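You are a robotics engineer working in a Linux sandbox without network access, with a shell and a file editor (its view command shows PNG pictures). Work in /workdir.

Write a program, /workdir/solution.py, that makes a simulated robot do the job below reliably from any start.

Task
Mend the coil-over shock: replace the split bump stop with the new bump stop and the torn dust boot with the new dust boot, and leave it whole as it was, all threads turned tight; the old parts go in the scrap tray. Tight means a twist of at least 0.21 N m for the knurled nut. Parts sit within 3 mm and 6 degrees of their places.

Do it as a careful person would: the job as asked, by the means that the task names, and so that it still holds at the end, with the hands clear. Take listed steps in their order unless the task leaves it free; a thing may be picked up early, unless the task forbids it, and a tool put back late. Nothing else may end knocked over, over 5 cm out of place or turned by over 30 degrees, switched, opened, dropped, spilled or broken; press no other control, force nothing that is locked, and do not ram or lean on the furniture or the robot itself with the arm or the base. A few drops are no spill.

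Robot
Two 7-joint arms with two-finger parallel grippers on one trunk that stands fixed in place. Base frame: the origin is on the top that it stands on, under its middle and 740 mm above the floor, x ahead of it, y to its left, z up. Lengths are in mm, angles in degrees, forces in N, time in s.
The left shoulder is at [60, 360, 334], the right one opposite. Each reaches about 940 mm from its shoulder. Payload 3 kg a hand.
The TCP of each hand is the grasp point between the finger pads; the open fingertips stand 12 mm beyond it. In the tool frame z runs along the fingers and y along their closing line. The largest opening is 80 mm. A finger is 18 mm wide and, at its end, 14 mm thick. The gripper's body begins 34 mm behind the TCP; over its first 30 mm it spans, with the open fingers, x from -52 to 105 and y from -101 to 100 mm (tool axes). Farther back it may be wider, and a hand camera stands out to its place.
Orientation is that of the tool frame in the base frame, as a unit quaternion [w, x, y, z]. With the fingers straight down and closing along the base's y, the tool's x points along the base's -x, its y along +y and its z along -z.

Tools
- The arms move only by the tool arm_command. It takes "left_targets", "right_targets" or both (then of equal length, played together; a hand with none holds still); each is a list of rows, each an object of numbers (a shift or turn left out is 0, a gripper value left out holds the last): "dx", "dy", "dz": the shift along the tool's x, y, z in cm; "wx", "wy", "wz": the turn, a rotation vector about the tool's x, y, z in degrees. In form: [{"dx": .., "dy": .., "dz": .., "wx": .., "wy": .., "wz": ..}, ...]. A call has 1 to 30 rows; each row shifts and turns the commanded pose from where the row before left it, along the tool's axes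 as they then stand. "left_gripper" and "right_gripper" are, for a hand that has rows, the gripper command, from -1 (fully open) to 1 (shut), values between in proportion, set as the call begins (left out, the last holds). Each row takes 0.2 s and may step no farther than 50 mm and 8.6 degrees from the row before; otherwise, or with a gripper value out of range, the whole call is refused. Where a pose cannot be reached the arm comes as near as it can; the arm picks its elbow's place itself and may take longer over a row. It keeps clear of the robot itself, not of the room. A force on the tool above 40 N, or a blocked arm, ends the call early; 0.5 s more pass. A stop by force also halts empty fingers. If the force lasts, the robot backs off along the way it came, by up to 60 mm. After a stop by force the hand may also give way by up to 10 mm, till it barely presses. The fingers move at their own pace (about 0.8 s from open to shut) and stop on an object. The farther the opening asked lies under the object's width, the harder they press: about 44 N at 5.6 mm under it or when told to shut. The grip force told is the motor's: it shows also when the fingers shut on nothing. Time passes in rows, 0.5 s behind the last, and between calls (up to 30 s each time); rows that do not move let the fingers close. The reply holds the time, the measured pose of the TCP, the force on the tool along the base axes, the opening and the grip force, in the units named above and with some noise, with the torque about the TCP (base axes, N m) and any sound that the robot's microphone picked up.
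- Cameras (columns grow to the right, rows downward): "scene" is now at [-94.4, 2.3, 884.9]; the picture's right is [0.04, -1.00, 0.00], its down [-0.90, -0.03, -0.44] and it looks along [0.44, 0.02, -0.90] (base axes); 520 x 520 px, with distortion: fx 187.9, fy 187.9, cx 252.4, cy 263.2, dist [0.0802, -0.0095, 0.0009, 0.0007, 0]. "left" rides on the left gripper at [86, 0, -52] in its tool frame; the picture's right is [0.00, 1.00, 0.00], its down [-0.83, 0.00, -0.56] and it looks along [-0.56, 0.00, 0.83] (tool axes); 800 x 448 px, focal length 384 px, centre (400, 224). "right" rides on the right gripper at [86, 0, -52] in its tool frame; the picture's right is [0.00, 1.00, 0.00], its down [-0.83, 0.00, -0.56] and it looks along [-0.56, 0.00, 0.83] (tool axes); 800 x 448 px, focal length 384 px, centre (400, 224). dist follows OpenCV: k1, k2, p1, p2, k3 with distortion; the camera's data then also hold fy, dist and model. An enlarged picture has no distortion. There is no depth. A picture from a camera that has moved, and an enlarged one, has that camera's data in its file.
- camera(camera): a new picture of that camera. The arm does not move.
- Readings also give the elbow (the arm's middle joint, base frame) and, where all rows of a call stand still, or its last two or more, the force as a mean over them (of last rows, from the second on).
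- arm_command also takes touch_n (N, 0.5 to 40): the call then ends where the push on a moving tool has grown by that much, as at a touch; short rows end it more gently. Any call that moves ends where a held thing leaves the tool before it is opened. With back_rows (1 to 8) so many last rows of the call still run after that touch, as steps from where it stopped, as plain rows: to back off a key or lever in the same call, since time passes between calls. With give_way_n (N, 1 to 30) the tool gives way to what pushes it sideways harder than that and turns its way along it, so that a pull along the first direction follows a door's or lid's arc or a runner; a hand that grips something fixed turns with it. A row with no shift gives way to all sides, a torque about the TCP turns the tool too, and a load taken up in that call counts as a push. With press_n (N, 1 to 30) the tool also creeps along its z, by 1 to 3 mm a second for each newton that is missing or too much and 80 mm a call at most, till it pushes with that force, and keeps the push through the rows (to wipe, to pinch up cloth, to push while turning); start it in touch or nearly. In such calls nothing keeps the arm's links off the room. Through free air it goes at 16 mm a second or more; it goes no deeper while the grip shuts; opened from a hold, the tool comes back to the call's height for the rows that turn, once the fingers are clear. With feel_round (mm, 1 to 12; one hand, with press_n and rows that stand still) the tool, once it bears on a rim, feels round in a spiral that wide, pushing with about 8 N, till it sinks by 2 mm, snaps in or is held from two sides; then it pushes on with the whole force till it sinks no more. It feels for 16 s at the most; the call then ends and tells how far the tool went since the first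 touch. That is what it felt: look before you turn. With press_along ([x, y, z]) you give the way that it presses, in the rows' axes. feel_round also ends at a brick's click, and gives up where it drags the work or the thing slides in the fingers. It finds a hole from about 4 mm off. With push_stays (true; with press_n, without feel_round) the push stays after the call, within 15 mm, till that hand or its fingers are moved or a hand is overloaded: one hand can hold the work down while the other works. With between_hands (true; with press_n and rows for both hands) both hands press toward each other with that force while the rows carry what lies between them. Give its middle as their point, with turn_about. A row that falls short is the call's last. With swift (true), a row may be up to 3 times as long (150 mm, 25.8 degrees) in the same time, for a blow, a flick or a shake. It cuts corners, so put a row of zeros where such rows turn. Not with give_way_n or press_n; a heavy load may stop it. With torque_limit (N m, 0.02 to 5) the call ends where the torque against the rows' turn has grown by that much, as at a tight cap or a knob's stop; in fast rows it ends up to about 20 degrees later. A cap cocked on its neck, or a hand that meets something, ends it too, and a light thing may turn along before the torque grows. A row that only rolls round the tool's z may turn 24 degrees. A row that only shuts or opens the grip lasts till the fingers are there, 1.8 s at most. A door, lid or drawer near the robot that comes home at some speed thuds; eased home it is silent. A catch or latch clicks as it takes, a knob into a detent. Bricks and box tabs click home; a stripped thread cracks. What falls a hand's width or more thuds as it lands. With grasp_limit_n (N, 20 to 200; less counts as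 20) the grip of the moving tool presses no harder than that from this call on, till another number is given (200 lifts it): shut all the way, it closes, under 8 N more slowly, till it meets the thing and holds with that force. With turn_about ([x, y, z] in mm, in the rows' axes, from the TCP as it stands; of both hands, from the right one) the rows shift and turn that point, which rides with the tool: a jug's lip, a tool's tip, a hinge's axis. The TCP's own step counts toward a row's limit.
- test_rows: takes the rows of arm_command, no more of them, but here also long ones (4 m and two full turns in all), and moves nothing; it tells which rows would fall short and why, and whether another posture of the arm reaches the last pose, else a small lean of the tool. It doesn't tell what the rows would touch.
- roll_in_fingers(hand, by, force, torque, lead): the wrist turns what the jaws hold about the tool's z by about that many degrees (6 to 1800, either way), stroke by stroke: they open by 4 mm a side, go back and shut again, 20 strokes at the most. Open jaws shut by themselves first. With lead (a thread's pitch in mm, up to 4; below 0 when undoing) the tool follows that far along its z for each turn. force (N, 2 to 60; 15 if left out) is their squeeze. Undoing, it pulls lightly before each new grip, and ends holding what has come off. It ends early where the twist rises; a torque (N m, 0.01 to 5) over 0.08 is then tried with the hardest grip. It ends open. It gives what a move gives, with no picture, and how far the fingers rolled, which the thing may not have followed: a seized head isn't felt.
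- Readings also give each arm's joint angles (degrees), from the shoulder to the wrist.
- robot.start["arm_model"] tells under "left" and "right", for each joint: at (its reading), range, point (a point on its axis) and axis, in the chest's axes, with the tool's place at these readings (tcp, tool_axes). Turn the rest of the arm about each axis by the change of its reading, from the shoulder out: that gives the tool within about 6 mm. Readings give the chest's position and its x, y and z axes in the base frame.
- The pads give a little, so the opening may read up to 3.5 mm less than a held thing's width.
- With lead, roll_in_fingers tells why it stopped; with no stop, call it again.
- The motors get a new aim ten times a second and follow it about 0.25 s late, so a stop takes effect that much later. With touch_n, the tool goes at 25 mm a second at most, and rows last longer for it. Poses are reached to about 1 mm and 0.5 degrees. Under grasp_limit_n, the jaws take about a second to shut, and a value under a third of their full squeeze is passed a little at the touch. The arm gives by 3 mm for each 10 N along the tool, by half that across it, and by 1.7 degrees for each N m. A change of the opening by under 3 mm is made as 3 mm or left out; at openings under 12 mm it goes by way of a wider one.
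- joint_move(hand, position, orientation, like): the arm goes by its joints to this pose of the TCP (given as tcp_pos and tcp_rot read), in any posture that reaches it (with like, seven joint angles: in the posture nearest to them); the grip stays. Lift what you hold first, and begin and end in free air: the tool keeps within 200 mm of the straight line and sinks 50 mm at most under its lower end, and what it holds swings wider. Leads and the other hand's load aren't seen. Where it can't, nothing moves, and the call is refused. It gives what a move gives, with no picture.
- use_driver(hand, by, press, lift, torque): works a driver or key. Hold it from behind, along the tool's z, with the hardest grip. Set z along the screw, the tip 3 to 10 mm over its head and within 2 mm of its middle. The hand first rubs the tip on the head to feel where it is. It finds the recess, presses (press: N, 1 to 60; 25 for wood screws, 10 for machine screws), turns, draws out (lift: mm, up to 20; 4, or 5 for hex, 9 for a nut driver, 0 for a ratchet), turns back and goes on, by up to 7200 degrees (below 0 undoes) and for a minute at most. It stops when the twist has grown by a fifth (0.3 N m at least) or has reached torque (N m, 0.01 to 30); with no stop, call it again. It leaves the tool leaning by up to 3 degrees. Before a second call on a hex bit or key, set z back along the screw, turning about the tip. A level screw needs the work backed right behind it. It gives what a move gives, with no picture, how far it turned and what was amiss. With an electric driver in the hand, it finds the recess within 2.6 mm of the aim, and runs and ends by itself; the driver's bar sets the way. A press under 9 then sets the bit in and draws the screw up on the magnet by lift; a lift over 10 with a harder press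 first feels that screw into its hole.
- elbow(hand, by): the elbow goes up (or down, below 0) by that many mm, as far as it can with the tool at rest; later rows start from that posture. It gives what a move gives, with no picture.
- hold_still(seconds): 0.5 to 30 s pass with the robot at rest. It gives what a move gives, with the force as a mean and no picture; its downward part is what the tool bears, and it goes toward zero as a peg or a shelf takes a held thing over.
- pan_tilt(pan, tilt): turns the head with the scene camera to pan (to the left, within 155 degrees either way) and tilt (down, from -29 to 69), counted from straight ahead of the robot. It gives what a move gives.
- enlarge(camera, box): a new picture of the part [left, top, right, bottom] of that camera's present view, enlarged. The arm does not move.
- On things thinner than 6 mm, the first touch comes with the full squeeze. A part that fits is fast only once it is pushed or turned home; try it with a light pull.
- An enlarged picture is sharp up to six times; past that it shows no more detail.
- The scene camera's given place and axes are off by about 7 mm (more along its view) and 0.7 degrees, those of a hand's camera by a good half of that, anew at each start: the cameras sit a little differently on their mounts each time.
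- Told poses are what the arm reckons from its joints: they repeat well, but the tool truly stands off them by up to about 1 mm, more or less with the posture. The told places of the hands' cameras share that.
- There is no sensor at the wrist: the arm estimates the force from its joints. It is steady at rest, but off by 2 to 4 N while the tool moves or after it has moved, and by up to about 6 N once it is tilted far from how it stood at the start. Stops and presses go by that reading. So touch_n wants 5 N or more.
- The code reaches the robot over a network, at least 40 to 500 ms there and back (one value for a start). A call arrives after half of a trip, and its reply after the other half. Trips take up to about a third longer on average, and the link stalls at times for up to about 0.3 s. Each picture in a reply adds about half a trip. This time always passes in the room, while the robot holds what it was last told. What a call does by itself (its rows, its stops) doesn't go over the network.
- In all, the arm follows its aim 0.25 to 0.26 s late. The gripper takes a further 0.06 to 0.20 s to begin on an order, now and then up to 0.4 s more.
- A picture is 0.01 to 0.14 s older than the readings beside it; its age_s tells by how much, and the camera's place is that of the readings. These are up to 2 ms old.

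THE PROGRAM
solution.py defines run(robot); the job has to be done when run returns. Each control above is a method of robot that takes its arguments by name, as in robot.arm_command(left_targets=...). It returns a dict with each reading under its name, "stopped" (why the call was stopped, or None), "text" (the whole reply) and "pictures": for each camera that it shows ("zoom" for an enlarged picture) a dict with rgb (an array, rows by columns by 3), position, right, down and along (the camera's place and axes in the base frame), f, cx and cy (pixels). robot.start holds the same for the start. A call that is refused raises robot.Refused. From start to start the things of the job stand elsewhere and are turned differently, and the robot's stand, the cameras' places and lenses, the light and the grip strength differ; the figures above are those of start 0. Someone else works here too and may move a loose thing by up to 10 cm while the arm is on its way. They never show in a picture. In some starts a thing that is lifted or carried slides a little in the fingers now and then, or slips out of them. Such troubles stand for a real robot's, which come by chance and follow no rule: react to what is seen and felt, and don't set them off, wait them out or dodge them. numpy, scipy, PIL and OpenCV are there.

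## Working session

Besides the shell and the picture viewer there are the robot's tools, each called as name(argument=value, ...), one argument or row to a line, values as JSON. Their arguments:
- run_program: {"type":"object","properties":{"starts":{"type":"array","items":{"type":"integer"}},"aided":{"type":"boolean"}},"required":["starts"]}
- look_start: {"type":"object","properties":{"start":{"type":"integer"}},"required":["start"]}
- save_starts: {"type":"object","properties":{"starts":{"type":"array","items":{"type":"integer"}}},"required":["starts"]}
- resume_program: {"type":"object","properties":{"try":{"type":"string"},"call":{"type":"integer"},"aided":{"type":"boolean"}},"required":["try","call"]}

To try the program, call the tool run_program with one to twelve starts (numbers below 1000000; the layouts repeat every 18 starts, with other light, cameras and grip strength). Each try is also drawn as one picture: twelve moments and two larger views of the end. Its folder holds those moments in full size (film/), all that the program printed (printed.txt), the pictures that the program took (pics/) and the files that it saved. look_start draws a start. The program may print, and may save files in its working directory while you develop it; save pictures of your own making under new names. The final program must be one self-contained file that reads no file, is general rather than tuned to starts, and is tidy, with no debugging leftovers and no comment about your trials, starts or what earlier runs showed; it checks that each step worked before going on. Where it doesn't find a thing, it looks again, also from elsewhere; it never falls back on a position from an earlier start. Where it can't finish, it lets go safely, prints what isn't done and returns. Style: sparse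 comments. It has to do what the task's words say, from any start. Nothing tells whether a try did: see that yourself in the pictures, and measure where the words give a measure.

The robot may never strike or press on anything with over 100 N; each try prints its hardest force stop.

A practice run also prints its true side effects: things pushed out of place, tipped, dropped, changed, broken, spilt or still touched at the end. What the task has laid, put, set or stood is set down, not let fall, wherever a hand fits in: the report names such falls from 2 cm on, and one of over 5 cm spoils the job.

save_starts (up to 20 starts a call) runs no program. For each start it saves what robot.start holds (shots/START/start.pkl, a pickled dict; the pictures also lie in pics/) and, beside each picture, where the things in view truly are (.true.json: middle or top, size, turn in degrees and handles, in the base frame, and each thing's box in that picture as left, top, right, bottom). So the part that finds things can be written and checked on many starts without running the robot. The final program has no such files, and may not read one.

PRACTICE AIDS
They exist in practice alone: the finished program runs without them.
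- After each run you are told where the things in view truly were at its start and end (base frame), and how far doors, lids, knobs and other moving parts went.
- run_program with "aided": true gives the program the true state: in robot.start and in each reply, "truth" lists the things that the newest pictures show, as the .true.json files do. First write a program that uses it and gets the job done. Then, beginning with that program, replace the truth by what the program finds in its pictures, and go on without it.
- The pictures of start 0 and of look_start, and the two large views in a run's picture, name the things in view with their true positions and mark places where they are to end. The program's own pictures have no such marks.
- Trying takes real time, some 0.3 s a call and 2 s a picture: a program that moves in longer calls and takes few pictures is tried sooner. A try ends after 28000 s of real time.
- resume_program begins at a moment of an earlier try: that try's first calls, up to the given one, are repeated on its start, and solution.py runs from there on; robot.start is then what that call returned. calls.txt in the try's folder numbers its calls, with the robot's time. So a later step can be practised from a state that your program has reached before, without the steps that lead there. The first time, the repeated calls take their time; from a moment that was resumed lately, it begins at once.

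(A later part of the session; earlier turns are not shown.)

```bash
cd /workdir; cat dev/fake.py; ls runs; ls runs/025_start4 runs/025_start5 | head -30; cat runs/025_start7/printed.txt | head -150
```

```text
"""Kinematic stand-in for dry runs of the logic."""
import pickle,json,glob,sys,os,copy,numpy as np,runpy
from scipy.spatial.transform import Rotation as Rot
class Fake:
    class Refused(Exception): pass
    def __init__(s,n,G):
        s.start=pickle.load(open(f'/workdir/shots/{n}/start.pkl','rb')); s.T={}
        for f in glob.glob(f'/workdir/shots/{n}/pics/*.true.json'):
            for t in json.load(open(f))['things']: s.T[t['name']]=t
        ax=s.T['knurled nut']['centre']
        s.T['split bump stop']=dict(name='split bump stop',centre=[ax[0],ax[1],125],size=[32,32,26],tilt=0,yaw=0)
        s.T.setdefault('new bump stop',dict(name='new bump stop',centre=[200,-470,13],size=[32,32,26],tilt=0,yaw=0))
        s.start['truth']=list(s.T.values()); s.r={k:v for k,v in s.start.items() if k not in('pictures',)}
        s.p={h:np.array(s.start[h+'_tcp_pos']) for h in('left','right')}
        s.R={h:Rot.from_quat(np.roll(s.start[h+'_tcp_rot'],-1)).as_matrix() for h in s.p}
        s.held={}; s.t=0; s.arms={h:G['Arm'](s,h) for h in s.p}; s.G=G; s.head={h:0. for h in s.p}
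        s.T.setdefault('torn dust boot',dict(name='torn dust boot',centre=[ax[0],ax[1],106],size=[58,58,87],tilt=0,yaw=0))
    def reply(s):
        r=dict(s.r); r['t']=round(s.t,1); r['truth']=copy.deepcopy(list(s.T.values())); r['text']=''; r['stopped']=None
        for h in s.p:
            r[h+'_tcp_pos']=s.p[h].round(1).tolist(); r[h+'_tcp_rot']=np.roll(Rot.from_matrix(s.R[h]).as_quat(),1).tolist()
            r[h+'_moment']=[0,0,0.45]
        r['pictures']=s.start['pictures']
        return r
    def arm_command(s,**k):
        for h in s.p:
            rows=k.get(h+'_targets')
            if not rows: continue
            assert len(rows)<=30
            g=k.get(h+'_gripper')
            if g is not None:
                w=40*(1-g); s.r[h+'_width']=w
                if h in s.held and w>s.held[h][2]+3:
                    t=s.T[s.held[h][0]]; del s.held[h]
                    if t['centre'][2]-t['size'][2]/2<0: t['centre'][2]=t['size'][2]/2
                if h not in s.held:
                    for n,t in s.T.items():
                        if 'centre' in t and n not in('leaflet','scrap tray'):
                            top=np.array(t['centre'])+[0,0,t['size'][2]/2]; wd=43 if 'boot' in n else t['size'][0]
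                            d=s.p[h]-top
                            if np.hypot(*d[:2])<5 and (-4<d[2]<9 if 'boot' not in n and 'stop' not in n else -17<d[2]<-4) and w<wd:
                                s.held[h]=(n,np.array(t['centre'])-s.p[h],wd); s.r[h+'_width']=wd; break
            for row in rows:
                d=np.array([row.get(a,0) for a in('dx','dy','dz')])*10; w=np.array([row.get(a,0) for a in('wx','wy','wz')])
                assert np.linalg.norm(d)<=50.01,(d,row)
                assert np.linalg.norm(w)<=8.6 or (not w[:2].any() and abs(w[2])<=24),w
                s.p[h]=s.p[h]+s.R[h]@d; s.R[h]=s.R[h]@Rot.from_rotvec(np.radians(w)).as_matrix(); s.t+=max(0.2,np.linalg.norm(d)/25 if 'touch_n' in k else 0)
                hd=np.degrees(np.arctan2(-s.R[h][0,1],s.R[h][1,1])); s.head[h]+=(hd-s.head[h]+180)%360-180
            lean=np.degrees(np.arctan2(s.R[h][2,0],-s.R[h][2,2]))
            q,sp=s.arms[h].inverse(s.p[h][None],np.array([s.head[h]]),lean)
            if sp[0]<0: print('   UNREACHABLE',h,s.p[h],s.head[h],lean)
            s.r[h+'_joint angles']=q[0].tolist(); s.t+=0.6
            if h in s.held: s.T[s.held[h][0]]['centre']=(s.p[h]+s.held[h][1]).round(1).tolist()
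        return s.reply()
    def camera(s,**k): s.t+=0.3; return s.reply()
    def enlarge(s,**k): s.t+=0.3; return s.reply()
    def hold_still(s,seconds): s.t+=seconds; return s.reply()
if __name__=='__main__':
    os.chdir('/tmp'); G=runpy.run_path(sys.argv[1])
    for n in sys.argv[2:]:
        print('#########',n); G['run'](Fake(int(n),G))
002_start1
003_start0
004_start0
005_start0
006_start0
007_start0
008_start0
009_start0
010_start0
011_start0
012_start0
013_start0
014_start0
015_start0
016_start0
017_start0
018_start0
019_start0
020_start0
021_start0
022_start1
023_start1
023_start2
023_start3
023_start4
024_start1
025_start10
025_start11
025_start12
025_start13
025_start14
025_start16
025_start17
025_start5
025_start6
025_start7
025_start8
025_start9
026_start8
runs/025_start5:
calls.txt
film
film.png
log.jsonl
pics
printed.txt
solution.py
== off knurled nut t=6.7 call=5
  stroke 0 [329.3  -0.4 195. ] rise 0.1 [ 3.  -4.  -6.2] 29.6 [330.0, 0.0, 188.0]
  stroke 1 [329.8  -0.2 195.5] rise 0.0 [ 1.3 -3.  -8.3] 29.6 [330.0, 0.0, 189.0]
  stroke 2 [329.8  -0.1 197.2] rise 0.1 [ 3.4 -3.  -6.8] 29.1 [330.0, 0.0, 190.0]
  stroke 3 [330.   -0.1 199.1] rise 0.1 [-0.3 -1.5 -5.2] 29.9 [330.0, 0.0, 191.0]
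  stroke 4 [329.8  -0.2 199.4] rise 0.0 [ 2.9 -3.1 -7.3] 29.9 [330.0, 0.0, 193.0]
  stroke 5 [329.9  -0.2 200.7] rise 0.0 [ 3.  -2.  -8.3] 29.1 [330.0, 0.0, 194.0]
  stroke 6 [329.8  -0.3 201.6] rise 0.0 [ 1.2 -6.8 -9.4] 29.9 [330.0, 0.0, 195.0]
  stroke 7 [330.1   1.2 206. ] rise 2.6 [ 1.6  0.1 -0.5] 29.9 [330.0, 0.0, 196.0]
  held off [-0.1 -0.2 -0.5] tilt 0 w 29.9
  held lifted [-0.1  0.3 -1.1] tilt 0 w 29.9
  aside [180.   5.   0.] -141.33778410693714 33.94996868227372
  held over table [ 0.6 -0.3 -1.1] tilt 0 w 29.9
  held near table [ 0.3 -0.2 -1.1] tilt 0 w 29.9
   [90] stop: stopped in row 1 (left hand): the force on the tool changed by as much as was asked; the c
  touched at [-0.2 -0.1 -1.5] [-0.7  2.7  8.6]
  placed {'name': 'knurled nut', 'centre': [180.0, 5.0, 8.0], 'size': [30.0, 30.0, 16.0], 'yaw': -119.0, 'tilt': 0, 'foot_top_z': [0.0, 16.0]}
== off spring top cap t=133.3 call=93
  grip spring top cap 57.2 27.9 [1.4 0.8 1.8] at [330.3   0.2 176.2]
  held gripped [-0.3 -0.2  0.8] tilt 0 w 57.2
  held lifted [0.1 0.  0.6] tilt 0 w 57.2
  aside [ 195. -130.    0.] -144.60744367157287 40.280724710670846
  held over table [-0.2  0.3  0.5] tilt 0 w 57.2
  held near table [0.2 0.2 0.1] tilt 0 w 57.2
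   [111] stop: stopped in row 1 (left hand): the force on the tool changed by as much as was asked; the c
  touched at [-0.1  0.1 -0.7] [ 1.5 -0.6  2.2]
  placed {'name': 'spring top cap', 'centre': [195.0, -130.0, 11.0], 'size': [58.0, 58.0, 21.0], 'yaw': -92.0, 'tilt': 0, 'foot_top_z': [0.0, 21.0]}
== off coil spring t=154.0 call=114
  grip coil spring 57.7 21.4 [0.3 0.3 1.7] at [330.1   0.1 161.8]
  held gripped [-0.1 -0.1  0.2] tilt 0 w 57.7
  held half [-0.9  0.1  0.4] tilt 0 w 57.7
  held lifted [-1.  -0.2  0. ] tilt 0 w 57.7
  boot now {'name': 'torn dust boot', 'centre': [329.0, -1.0, 106.0], 'size': [58.0, 58.0, 87.0], 'yaw': -91.0, 'tilt': 0, 'foot_top_z': [62.0, 149.0]}
  aside [540. 125.   0.] -111.09031462161796 30.17875613453137
  held over table [-0.7 -0.8  0.4] tilt 1 w 57.7
  held near table [-0.4  0.1 -0.1] tilt 1 w 57.7
   [140] stop: stopped in row 1 (left hand): the force on the tool changed by as much as was asked; the c
  touched at [-0.1 -0.4 -0.4] [ 1.   2.  -2.3]
  placed {'name': 'coil spring', 'centre': [540.0, 124.0, 49.0], 'size': [58.0, 58.0, 98.0], 'yaw': -58.0, 'tilt': 0, 'foot_top_z': [0.0, 98.0]}
== off torn dust boot t=184.0 call=143
  grip torn dust boot 42.4 23.9 [-3.2  2.1 -0.6] at [329.4  -0.1 134.8]
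  held gripped [ 0.6 -0.9  0.7] tilt 0 w 42.4
  held lifted [-0.3 -1.1  0. ] tilt 0 w 43.7
  scrap [452.5 343.7   4. ] -87.37247663063096 43 28.59753088284028
  held over tray [ 0.4 -0.3  0.4] tilt 0 w 43.7
  held near tray [ 0.1 -0.6  0.3] tilt 0 w 43.7
   [162] stop: stopped in row 1 (left hand): the force on the tool changed by as much as was asked; the c
  touched at [ 1.1 -0.4 -0.2] [0.3 3.  0.7]
  placed {'name': 'torn dust boot', 'centre': [453.0, 344.0, 48.0], 'size': [58.0, 58.0, 87.0], 'yaw': -66.0, 'tilt': 0, 'foot_top_z': [4.0, 91.0]}
== off split bump stop t=210.0 call=165
  grip split bump stop 31.5 22.1 [-2.6  1.6  0. ] at [329.7  -0.2 129.4]
  held gripped [ 0.3  0.2 -0.4] tilt 0 w 31.5
  held lifted [ 0.1 -0.1  0. ] tilt 0 w 31.5
  scrap [491.  285.4   4. ] -49.828841580791355 30 9.042939940024226
  held over tray [ 0.9 -0.2  0.5] tilt 12 w 31.5
  held near tray [ 0.4  0.  -0.3] tilt 12 w 31.5
   [184] stop: stopped in row 1 (left hand): the force on the tool changed by as much as was asked; the c
  touched at [0.3 0.3 2. ] [ 3.  -0.4 -1.6]
  placed {'name': 'split bump stop', 'centre': [493.0, 285.0, 17.0], 'size': [32.0, 32.0, 26.0], 'yaw': -52.0, 'tilt': 0, 'foot_top_z': [4.0, 30.0]}
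== on new bump stop t=241.1 call=190
  pick new bump stop left -204.4619827140121 42 28.24091043154226
  grip new bump stop 27.3 20.9 [-0.7 -2.3  1.1] at [ 294.9 -267.7   19.6]
  held gripped [ 0.1  0.7 -0.6] tilt 0 w 27.3
  held lifted [-0.4  0.4 -0.2] tilt 0 w 26.8
  held over rod [-0.4  0.6 -0.2] tilt 0 w 26.8
  held at rod [-0.5  0.2 -0.2] tilt 0 w 26.8
   [208] stop: stopped in row 2 (left hand): the force on the tool changed by as much as was asked; the c
  down [ 0.2 -0.4 42.4] [-1.2  0.4 -0.4]
  felt [-0.2  0.7 -0.2] [-2.7 -4.5  8.7]
  on {'name': 'new bump stop', 'centre': [330.0, 0.0, 125.0], 'size': [32.0, 32.0, 26.0], 'yaw': 87.0, 'tilt': 0, 'foot_top_z': [112.0, 138.0]}
== on new dust boot t=287.1 call=214
  pick new dust boot left -201.04687972367998 43 63.657941428825836
  grip new dust boot 41.9 0.7 [ 0.  -1.1  1.2] at [ 376.2 -211.3   72.4]
  held gripped [-0.2  0.3  1.1] tilt 0 w 41.9
  held lifted [-0.1  0.5  0.1] tilt 0 w 41.9
  held over rod [-1.2  1.2 -0.4] tilt 0 w 41.9
  held at rod [-1.2  0.4  0.4] tilt 0 w 41.9
   [233] stop: stopped in row 5 (left hand): the force on the tool changed by as much as was asked; the c
  down [ 0.4 -0.2 -0.7] [ 1.8 -0.7 -1. ]
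  on {'name': 'new dust boot', 'centre': [330.0, 0.0, 106.0], 'size': [58.0, 58.0, 87.0], 'yaw': -65.0, 'tilt': 0, 'foot_top_z': [62.0, 149.0]}
== on coil spring t=311.9 call=237
  pick coil spring left -111.09031462161796 0 32.869087717577656
  grip coil spring 57.7 21.3 [-0.6  1.2  1.8] at [540.5 124.1  96.9]
  held gripped [-0.5 -0.1  0.1] tilt 0 w 57.7
  held lifted [0.8 0.2 0.6] tilt 0 w 57.7
  held over rod [-0.4  0.   0. ] tilt 0 w 57.7
  held at rod [-0.3 -0.3 -0.2] tilt 0 w 57.7
   [255] stop: stopped in row 3 (left hand): the force on the tool changed by as much as was asked; the c
  down [ 0.4  0.  -0.5] [ 2.6  0.4 -3.1]
  on {'name': 'coil spring', 'centre': [331.0, 0.0, 114.0], 'size': [58.0, 58.0, 98.0], 'yaw': -90.0, 'tilt': 0, 'foot_top_z': [65.0, 163.0]}
== on spring top cap t=336.8 call=259
  pick spring top cap left -144.60744367157287 0 40.280724710670846
  grip spring top cap 56.9 28.1 [2.  1.3 2.1] at [ 194.6 -129.8   17.9]
  held gripped [ 0.4 -0.2  1.1] tilt 0 w 56.9
  held lifted [-0.1  0.2  0.5] tilt 0 w 56.9
  held over rod [0.1 0.1 1.1] tilt 0 w 56.9
  held at rod [0.1 0.  0.7] tilt 0 w 56.9
   [277] stop: stopped in row 1 (left hand): the force on the tool changed by as much as was asked; the c
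  down [ 0.4 -0.8 -0.2] [ 1.6  0.3 -0.2]
  on {'name': 'spring top cap', 'centre': [330.0, -1.0, 169.0], 'size': [58.0, 58.0, 21.0], 'yaw': -91.0, 'tilt': 0, 'foot_top_z': [158.0, 179.0]}
== on knurled nut t=356.9 call=281
  pick knurled nut left -141.33778410693714 0 33.94996868227372
  grip knurled nut 29.6 21.6 [1.4 0.3 2.6] at [180.3   4.8  14.1]
  held gripped [ 0.7  0.2 -0.6] tilt 0 w 29.6
  held lifted [-0.3 -0.3 -0.2] tilt 1 w 29.6
  held over rod [ 0.9  0.  -0.9] tilt 0 w 29.6
  held at rod [ 0.8  0.5 -0.2] tilt 0 w 29.6
   [299] stop: stopped in row 1 (left hand): the force on the tool changed by as much as was asked; the c
  nut touch [329.5  -0.4 202.2] [-0.2 -0.2  0.6]
  started [329.6  -0.4 201.1] [ 3.3 -0.8  2.6]
  stroke 0 [329.8  -0.2 199.9] -243 -0.05 [0.8 0.1 3.5] [330.0, 0.0, 195.0]
  stroke 1 [329.7  -0.5 198. ] -243 0.09 [ 0.8 -0.4  0.4] [330.0, 0.0, 194.0]
   [321] stop: stopped in row 6 (left hand): the torque grew by the amount asked; the commanded pose is n
  stroke 2 [330.1  -1.2 198.3] -50 -0.06 [ 1.9 -0.2  2.4] [330.0, 0.0, 193.0]
  twists [0.0, 0.01, 0.21, 0.14, 0.1, 0.06, 0.01, 0.05, 0.07, 0.06, 0.11, 0.03, 0.02, 0.0, 0.05, 0.03]
  stroke 3 [329.4   0.4 196.4] -243 -0.03 [-2.8 -1.5  0.8] [330.0, 0.0, 192.0]
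  stroke 4 [329.5  -0.1 194.9] -243 -0.12 [ 0.  -0.1 -0.1] [330.0, 0.0, 191.0]
  stroke 5 [329.6   0.3 193.8] -243 0.11 [-4.   0.   1.8] [330.0, 0.0, 190.0]
  stroke 6 [329.3   0.3 192.3] -243 0.08 [-2.7  1.9  1.3] [330.0, 0.0, 189.0]
   [376] stop: stopped in row 13 (left hand): the torque grew by the amount asked; the commanded pose is 
  stroke 7 [329.7  -0.3 191.4] -187 0.31 [-0.3  0.4 -0.7] [330.0, 0.0, 187.0]
  twists [0.52, 0.39, 0.28, 0.1, 0.22, 0.21, 0.07, -0.03, 0.1, 0.44, 0.6, 0.54]
real 825.0449252128601 sim 505.0ls: cannot access 'runs/025_start4': No such file or directory
```

View /workdir/runs/025_start7/film.png

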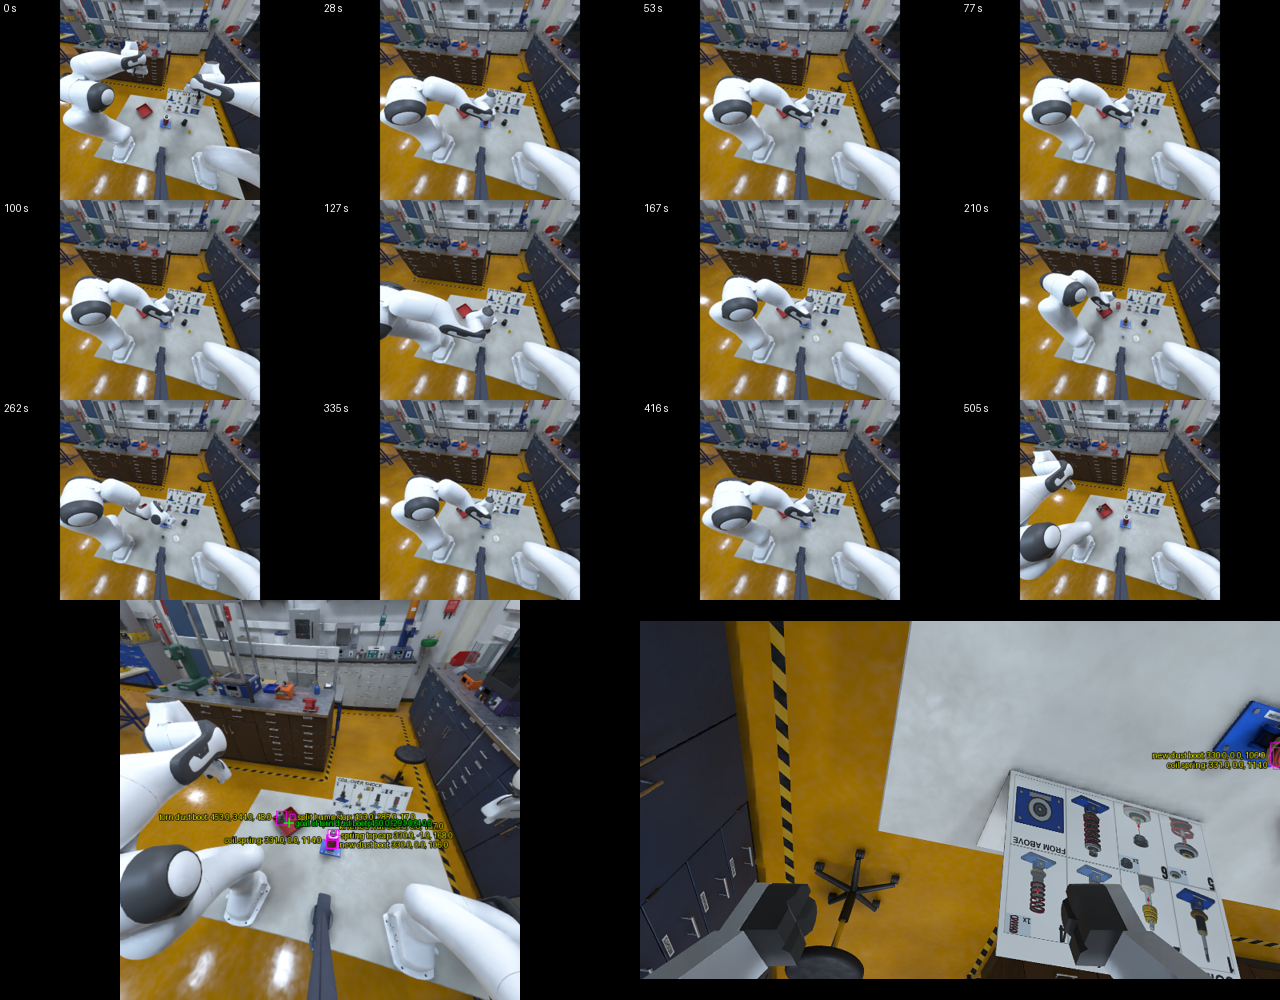

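```bash
cd /workdir; cat dev/t_prof.py; python3 dev/ds.py 4 0.6 'overview' 025_start7 025_start9 025_start11 025_start5; cat runs/025_start7/log.jsonl | head -3 | cut -c1-2500
```

```text
exec(open('/workdir/dev/t_cal.py').read().split("if __name__")[0])
CAL=pickle.load(open('/workdir/dev/cal.pkl','rb'))
SH={'knurled nut':(NUT_SHAPE,16),'spring top cap':(CAP_SHAPE,21),'coil spring':(SPRING_SHAPE,98),'new bump stop':(STOP_SHAPE,26),'split bump stop':(STOP_SHAPE,26),'new dust boot':(BOOT_SHAPE,87),'torn dust boot':(BOOT_SHAPE,87)}
def truth_pose(e,name): return Pose.upright(np.array(e['T'][name]['centre'])-UP*SH[name][1]/2)
12
{"kind": "call", "name": "arm_command", "t": 0.8, "real": 0.58, "args": {"left_targets": 1}, "stopped": null, "truth": [{"name": "new bump stop", "centre": [295.0, -267.0, 13.0], "size": [32.0, 32.0, 26.0], "yaw": 86.0, "tilt": 0, "foot_top_z": [0.0, 26.0]}, {"name": "new dust boot", "centre": [376.0, -211.0, 44.0], "size": [58.0, 58.0, 87.0], "yaw": -62.0, "tilt": 0, "foot_top_z": [0.0, 87.0]}, {"name": "coil spring", "centre": [330.0, 0.0, 114.0], "size": [58.0, 58.0, 98.0], "yaw": -90.0, "tilt": 0, "foot_top_z": [65.0, 163.0]}, {"name": "spring top cap", "centre": [330.0, 0.0, 169.0], "size": [58.0, 58.0, 21.0], "yaw": -90.0, "tilt": 0, "foot_top_z": [158.0, 179.0]}, {"name": "knurled nut", "centre": [330.0, 0.0, 188.0], "size": [30.0, 30.0, 16.0], "yaw": -90.0, "tilt": 0, "foot_top_z": [180.0, 196.0]}, {"name": "torn dust boot", "centre": [330.0, 0.0, 106.0], "size": [58.0, 58.0, 87.0], "yaw": -90.0, "tilt": 0, "foot_top_z": [62.0, 149.0]}, {"name": "w scrap", "top": [450.0, 291.0, 4.0], "size": [164.0, 144.0], "yaw": -130.0}, {"name": "leaflet", "centre": [603.0, -178.0, 133.0], "size": [420.0, 193.0, 265.0], "yaw": -92.0, "tilt": 0, "foot_top_z":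 [0.0, 265.0]}], "left_tcp_pos": [588.1, 343.3, 439.0], "left_tcp_rot": [0.0, 0.0, 1.0, 0.0], "left_contact_force": [0.0, 0.1, 0.0], "left_moment": [0.01, 0.01, 0.0], "left_width": 80.1, "left_gripper_force": 0.0, "left_joint angles": [2.1, -6.2, -0.3, 110.0, 0.0, 76.2, 1.8], "right_tcp_pos": [479.8, -210.5, 385.1], "right_tcp_rot": [0.001, 0.002, 1.0, 0.001], "right_contact_force": [0.1, 0.0, 0.0], "right_moment": [-0.01, 0.0, 0.0], "right_width": 80.1, "right_gripper_force": 0.0, "right_joint angles": [8.7, -20.2, 9.8, 131.9, 3.7, 68.0, 16.7], "text": [], "call": 1}
{"kind": "call", "name": "arm_command", "t": 3.2, "real": 1.51, "args": {"left_targets": 9}, "stopped": null, "truth": [{"name": "new bump stop", "centre": [295.0, -267.0, 13.0], "size": [32.0, 32.0, 26.0], "yaw": 86.0, "tilt": 0, "foot_top_z": [0.0, 26.0]}, {"name": "new dust boot", "centre": [376.0, -211.0, 44.0], "size": [58.0, 58.0, 87.0], "yaw": -62.0, "tilt": 0, "foot_top_z": [0.0, 87.0]}, {"name": "coil spring", "centre": [330.0, 0.0, 114.0], "size": [58.0, 58.0, 98.0], "yaw": -90.0, "tilt": 0, "foot_top_z": [65.0, 163.0]}, {"name": "spring top cap", "centre": [330.0, 0.0, 169.0], "size": [58.0, 58.0, 21.0], "yaw": -90.0, "tilt": 0, "foot_top_z": [158.0, 179.0]}, {"name": "knurled nut", "centre": [330.0, 0.0, 188.0], "size": [30.0, 30.0, 16.0], "yaw": -90.0, "tilt": 0, "foot_top_z": [180.0, 196.0]}, {"name": "torn dust boot", "centre": [330.0, 0.0, 106.0], "size": [58.0, 58.0, 87.0], "yaw": -90.0, "tilt": 0, "foot_top_z": [62.0, 149.0]}, {"name": "w scrap", "top": [450.0, 291.0, 4.0], "size": [164.0, 144.0], "yaw": -130.0}, {"name": "leaflet", "centre": [603.0, -178.0, 133.0], "size": [420.0, 193.0, 265.0], "yaw": -92.0, "tilt": 0, "foot_top_z": [0.0, 265.0]}], "left_tcp_pos": [350.2, 530.2, 439.5],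 "left_tcp_rot": [0.001, 0.127, 0.992, 0.002], "left_contact_force": [0.1, -0.6, -1.2], "left_moment": [0.08, 0.02, -0.08], "left_width": 80.1, "left_gripper_force": 0.1, "left_joint angles": [-8.7, -42.9, -16.0, 139.9, -11.0, 81.8, -33.6], "right_tcp_pos": [479.9, -210.3, 385.1], "right_tcp_rot": [0.001, 0.002, 1.0, 0.001], "right_contact_force": [0.2, -0.1, 0.2], "right_moment": [0.01, 0.02, 0.0], "right_width": 80.1, "right_gripper_force": 0.1, "right_joint angles": [8.7, -20.2, 9.8, 131.8, 3.7, 68.0, 16.7], "text": [], "call": 2}
{"kind": "call", "name": "arm_command", "t": 4.0, "real": 0.5, "args": {"right_targets": 1}, "stopped": null, "truth": [{"name": "new bump stop", "centre": [295.0, -267.0, 13.0], "size": [32.0, 32.0, 26.0], "yaw": 86.0, "tilt": 0, "foot_top_z": [0.0, 26.0]}, {"name": "new dust boot", "centre": [376.0, -211.0, 44.0], "size": [58.0, 58.0, 87.0], "yaw": -62.0, "tilt": 0, "foot_top_z": [0.0, 87.0]}, {"name": "coil spring", "centre": [330.0, 0.0, 114.0], "size": [58.0, 58.0, 98.0], "yaw": -90.0, "tilt": 0, "foot_top_z": [65.0, 163.0]}, {"name": "spring top cap", "centre": [330.0, 0.0, 169.0], "size": [58.0, 58.0, 21.0], "yaw": -90.0, "tilt": 0, "foot_top_z": [158.0, 179.0]}, {"name": "knurled nut", "centre": [330.0, 0.0, 188.0], "size": [30.0, 30.0, 16.0], "yaw": -90.0, "tilt": 0, "foot_top_z": [180.0, 196.0]}, {"name": "torn dust boot", "centre": [330.0, 0.0, 106.0], "size": [58.0, 58.0, 87.0], "yaw": -90.0, "tilt": 0, "foot_top_z": [62.0, 149.0]}, {"name": "w scrap", "top": [450.0, 291.0, 4.0], "size": [164.0, 144.0], "yaw": -130.0}, {"name": "leaflet", "centre": [603.0, -178.0, 133.0], "size": [420.0, 193.0, 265.0], "yaw": -92.0, "tilt": 0, "foot_top_z": [0.0, 265.0]}], "left_tcp_pos": [350.2, 530.1, 439.5], "left_tcp_rot": [0.001, 0.127, 0.992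, 0.002], "left_contact_force": [-0.1, -1.0, -0.9], "left_moment": [0.14, 0.0, -0.08], "left_width": 80.1, "left_gripper_force": 0.0, "left_joint angles": [-8.7, -42.9, -16.0, 139.9, -11.0, 81.8, -33.6], "right_tcp_pos": [479.9, -210.6, 385.1], "right_tcp_rot": [0.001, 0.002, 1.0, 0.001], "right_contact_force": [0.3, -0.2, 0.0], "right_moment": [0.02, 0.02, 0.01], "right_width": 80.1, "right_gripper_force": 0.2, "right_joint angles": [8.7, -20.2, 9.8, 131.9, 3.7, 67.9, 16.7], "text": [], "call": 3}
```

View /tmp/m.png

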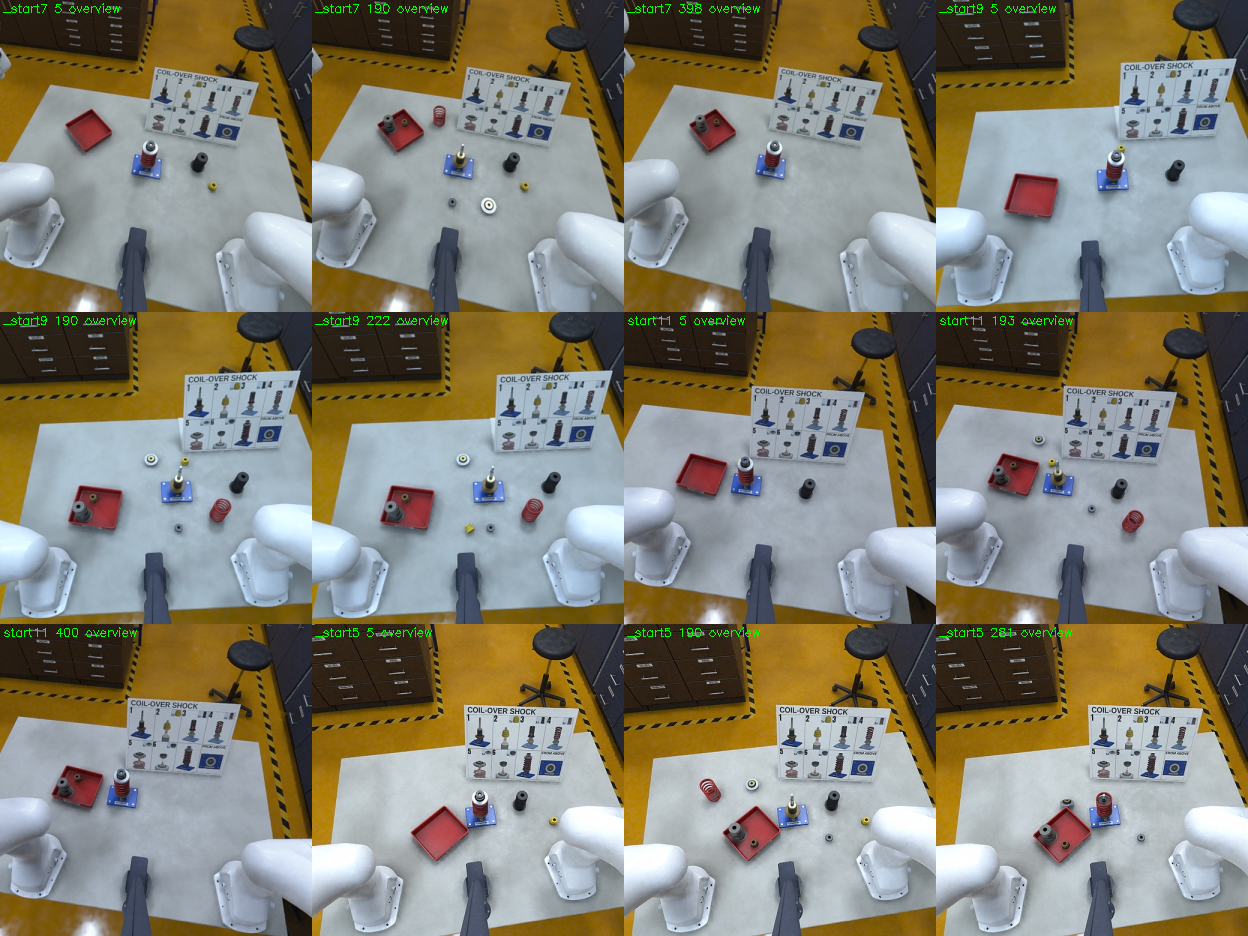

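```bash
cd /workdir/runs; for r in 023_start* 025_start*; do echo "$r: $(grep -h -B1 twists $r/printed.txt | grep -v '^--' | tail -2 | cut -c1-150 | tr '\n' ' ')"; done; grep -h -E "FELL|NO PATH|TRAVEL|crack|MOVED" 02[35]_start*/printed.txt | cut -c1-200; grep -h "held" 02[35]_start*/printed.txt | grep -v tray | grep -E "tilt ([2-9]|[1-9][0-9])" | head -20; tail -12 025_start16/printed.txt | cut -c1-250; tail -3 025_start9/printed.txt | cut -c1-900
```

```text
023_start1: 
023_start2: 
023_start3: 
023_start4:   stroke 6 [ 3.297e+02 -3.000e-01  1.909e+02] -216 0.09 [-0.1 -0.3  1.1] [330.0, 0.0, 188.0]   twists [0.06, 0.09, 0.07, 0.24, 0.33, 0.03, 0.07, 0.08, 0.36, 0.35, 0.6, 0.76] 
025_start10:   stroke 11 [330.9   0.4 190.9] -243 -0.09 [ 3.4 -0.5  0.7] [330.0, 0.0, 187.0]   twists [0.43, 0.5, 0.36, 0.35] 
025_start11:   stroke 6 [330.5 100.3 191.5] -226 -0.07 [ 3.1 -0.5  0. ] [330.0, 100.0, 188.0]   twists [0.13, 0.16, 0.41, 0.17, 0.21, 0.45, 0.45, 0.15, 0.15, 0.07, 0.1, 0.0, 0.08, 0.49, 0.62, 0.63] 
025_start12:   stroke 7 [330.2 100.5 192.4] -1 0.09 [0.9 1.  2.8] [330.0, 100.0, 187.0]   twists [0.48, 0.42, 0.38, 0.35] 
025_start13:   stroke 7 [329.5  50.  192.3] 34 0.05 [-1.9  0.8  1.6] [330.0, 50.0, 187.0]   twists [0.35, 0.41, 0.67, 0.6] 
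025_start14:   stroke 7 [330.  100.1 192.3] 180 -0.05 [-0.8  0.   0.1] [330.0, 100.0, 187.0]   twists [0.04, 0.47, 0.4, 0.43, 0.21, 0.2, 0.18, -0.01, 0.05, -0.12, -0.14, 0.06, 0.47, 0.36, 0.2, 0.26] 
025_start16: 
025_start17:   stroke 6 [329.7 -99.2 192.1] -217 0.03 [0.2 0.  0.2] [330.0, -100.0, 188.0]   twists [0.38, 0.42, 0.51, 0.68] 
025_start5: 
025_start6:   stroke 6 [329.8   0.2 192.2] -201 -0.03 [ 1.2 -1.2  0.9] [330.0, 0.0, 188.0]   twists [0.08, 0.12, 0.13, 0.39, 0.58, 0.61] 
025_start7:   stroke 7 [329.7  -0.3 191.4] -187 0.31 [-0.3  0.4 -0.7] [330.0, 0.0, 187.0]   twists [0.52, 0.39, 0.28, 0.1, 0.22, 0.21, 0.07, -0.03, 0.1, 0.44, 0.6, 0.54] 
025_start8:   stroke 11 [330.2  -0.5 190.9] -243 -0.15 [ 0.7 -1.4  1.6] [330.0, 0.0, 187.0]   twists [0.07, 0.05, 0.1, -0.16, -0.07, -0.09, 0.03, 0.23, 0.47, 0.05, 0.15, 0.25, 0.1, 0.03, -0.15, -0.24] 
025_start9: 
NO PATH -35.22180004369615 [ 115.45944935 -100.79825053  330.        ] -217.4724562551271 40
NO PATH -26.402065160380793 [230. -50. 235.] -217.4724562551271 0
NO PATH -0.8315841620895696 [230.  -50.  223.5] -257.4724562551271 0
FELL SHORT [ 325.8 -408.1  223.8] [ 322. -408.  225.] [  68.4   42.6    5.6   81.3  -56.3   32.4 -101.9]
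  MOVED [-57. -10.   0.]
FELL SHORT [280.1 200.4 309.4] [284.4 200.6 310. ] [ 54.2  34.7   9.9  72.6  16.  106.8  34.1]
NO PATH -100.0 [ 255. -310.  225.] -13.767050691077543 43
    if arm.move(at(goal, z), heading, lean): print('TRAVEL STOP')
FELL SHORT [ 449.2 -263.1  224.6] [ 446. -264.  225.] [ 74.6  40.8 -10.6  80.3 -39.7  64.5 -72. ]
TRAVEL STOP
FELL SHORT [288.7 -44.5 234. ] [280.2 -48.8 233.6] [ 28.9  -7.1  31.8 141.5   4.9  44.7  69.8]
FELL SHORT [412.8 -86.9 226.9] [416. -87. 225.] [ 60.2  24.5   2.6 101.9 -34.1  83.  -40.4]
FELL SHORT [ 427.9 -295.5  222.5] [ 426. -296.  225.] [ 69.   53.9   3.   56.  -43.   85.9 -65.3]
  MOVED late [-31. -63.   0.]
TRAVEL STOP
  File "solution.py", line 130, in command
    return self.note(self.robot.arm_command(**{self.side + "_targets": rows}, **options))
                     ~~~~~~~~~~~~~~~~~~~~~~^^^^^^^^^^^^^^^^^^^^^^^^^^^^^^^^^^^^^^^^^^^^^
  File "solution.py", line 305, in g
    t0=_time.time(); r=f(**k); _calls[0]+=1; s.t=r.get('t',s.t)
                       ~^^^^^
           ~~~~~~~~~~~~^^
Refused: row 1 steps farther than a row can; nothing moved
RETRY [194.4  39.9 149.1] 0.0
{'new bump stop': {'name': 'new bump stop', 'centre': [179.0, -17.0, 16.0], 'size': [32.0, 32.0, 26.0], 'yaw': -59.0, 'tilt': 90, 'foot_top_z': [-3.0, 35.0]}, 'new dust boot': {'name': 'new dust boot', 'centre': [340.0, -341.0, 44.0], 'size': [58.0, 58.0, 87.0], 'yaw': -3.0, 'tilt': 0, 'foot_top_z': [0.0, 87.0]}, 'coil spring': {'name': 'coil spring', 'centre': [225.0, -244.0, 49.0], 'size': [58.0, 58.0, 98.0], 'yaw': 145.0, 'tilt': 0, 'foot_top_z': [0.0, 98.0]}, 'spring top cap': {'name': 'spring top cap', 'centre': [480.0, -5.0, 11.0], 'size': [58.0, 58.0, 21.0], 'yaw': -91.0, 'tilt': 0, 'foot_top_z': [0.0, 21.0]}, 'knurled nut': {'name': 'knurled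 nut', 'centre': [180.0, -95.0, 8.0], 'size': [30.0, 30.0, 16.0], 'yaw': 47.0, 'tilt': 0, 'foot_top_z': [0.0, 16.0]}, 'split bump stop': {'name': 'split bump stop', 'centre': [310.0, 222.0, 17.0], 'size': [32.0, 32.0, 26.0], 'yaw': -64.0, 'til
real 465.5876588821411 sim 285.4
```

```bash
cd /workdir; cat dev/slides.py; python3 - <<'P'
import json,glob,collections
c=collections.Counter()
for f in glob.glob('/workdir/runs/02[35]_start*/log.jsonl'):
    for l in open(f):
        d=json.loads(l)
        if d['kind']=='call':
            if d['stopped']: c[d['stopped'][18:170]]+=1
            for t in d['text']: c['T '+t[:110]]+=1
for k,v in c.most_common(30): print(v,k)
P
```

```text
import json,sys,glob,numpy as np
from scipy.spatial.transform import Rotation as Rot
for run in sys.argv[1:]:
    prev={}
    for l in open(run+'/log.jsonl'):
        d=json.loads(l)
        if d['kind']!='call' or not d.get('left_tcp_pos'): continue
        T={t['name']:t for t in d['truth'] or []}
        for h in('left','right'):
            p=np.array(d[h+'_tcp_pos']); R=Rot.from_quat(np.roll(d[h+'_tcp_rot'],-1)).as_matrix()
            held=None
            for n,t in T.items():
                if 'centre' in t and n not in('leaflet','scrap tray'):
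                    top=np.array(t['centre'])+[0,0,t['size'][2]/2]
                    if np.linalg.norm(top-p)<22 and d[h+'_width']<t['size'][0]+2 and d[h+'_width']>t['size'][0]-20 and (held is None or np.linalg.norm(top-p)<held[4]): held=(n,R.T@(np.array(t['centre'])-p),t['tilt'],d[h+'_width'],np.linalg.norm(top-p))
            o=prev.get(h)
            if o and held and o[0]==held[0] and (np.linalg.norm(o[1]-held[1])>2.2 or abs(o[2]-held[2])>1.5):
                print(run[-8:],d['call'],d['t'],h,held[0],'shift(tool)',(held[1]-o[1]).round(1),'tilt',o[2],held[2],'w',o[3],held[3],list(d['args'].items()),(d['stopped'] or '')[:50],d['text'][:2] if any('heard' in x for x in d['text']) else '')
            prev[h]=held
        if any('heard' in x for x in d['text']): print(run[-8:],d['call'],d['t'],'HEARD',[x for x in d['text'] if 'heard' in x],(d['stopped'] or '')[:60])
1260 T taken
126 left hand): the force on the tool changed by as much as was asked; the commanded pose now lies on the row's line, as far along as the tool got
97 T stopped in row 1 (left hand): the force on the tool changed by as much as was asked; the commanded pose now li
12 left hand): the torque grew by the amount asked; the commanded pose is now the measured one
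11 T stopped in row 3 (left hand): the force on the tool changed by as much as was asked; the commanded pose now li
10 T stopped in row 2 (left hand): the force on the tool changed by as much as was asked; the commanded pose now li
9 left hand): the held thing left the tool; the commanded pose is now the measured one
8 left hand): it sank and bears again, or is held from two sides; the commanded pose is now the measured one
8 T stopped in row 5 (left hand): it sank and bears again, or is held from two sides; the commanded pose is now th
8 T stopped in row 5 (left hand): the force on the tool changed by as much as was asked; the commanded pose now li
7 (left hand): the torque grew by the amount asked; the commanded pose is now the measured one
6 T 1.87 times; it has an f, cx and cy of its own
6 T stopped in row 1 (left hand): the held thing left the tool; the commanded pose is now the measured one
5 T stopped in row 15 (left hand): the torque grew by the amount asked; the commanded pose is now the measured one
5 T 1.66 times; it has an f, cx and cy of its own
5 T 1.76 times; it has an f, cx and cy of its own
4 T stopped in row 3 (left hand): the torque grew by the amount asked; the commanded pose is now the measured one
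4 right hand): the force on the tool changed by as much as was asked; the commanded pose now lies on the row's line, as far along as the tool got
3 T 2.08 times; it has an f, cx and cy of its own
3 T stopped in row 6 (left hand): the torque grew by the amount asked; the commanded pose is now the measured one
3 T heard: thud
3 T 2.09 times; it has an f, cx and cy of its own
3 T 2.00 times; it has an f, cx and cy of its own
3 T 1.64 times; it has an f, cx and cy of its own
3 T 2.18 times; it has an f, cx and cy of its own
3 T 1.80 times; it has an f, cx and cy of its own
3 T 1.54 times; it has an f, cx and cy of its own
3 T 1.63 times; it has an f, cx and cy of its own
2 T stopped in row 4 (left hand): the torque grew by the amount asked; the commanded pose is now the measured one
2 right hand): the held thing left the tool; the commanded pose is now the measured one
```

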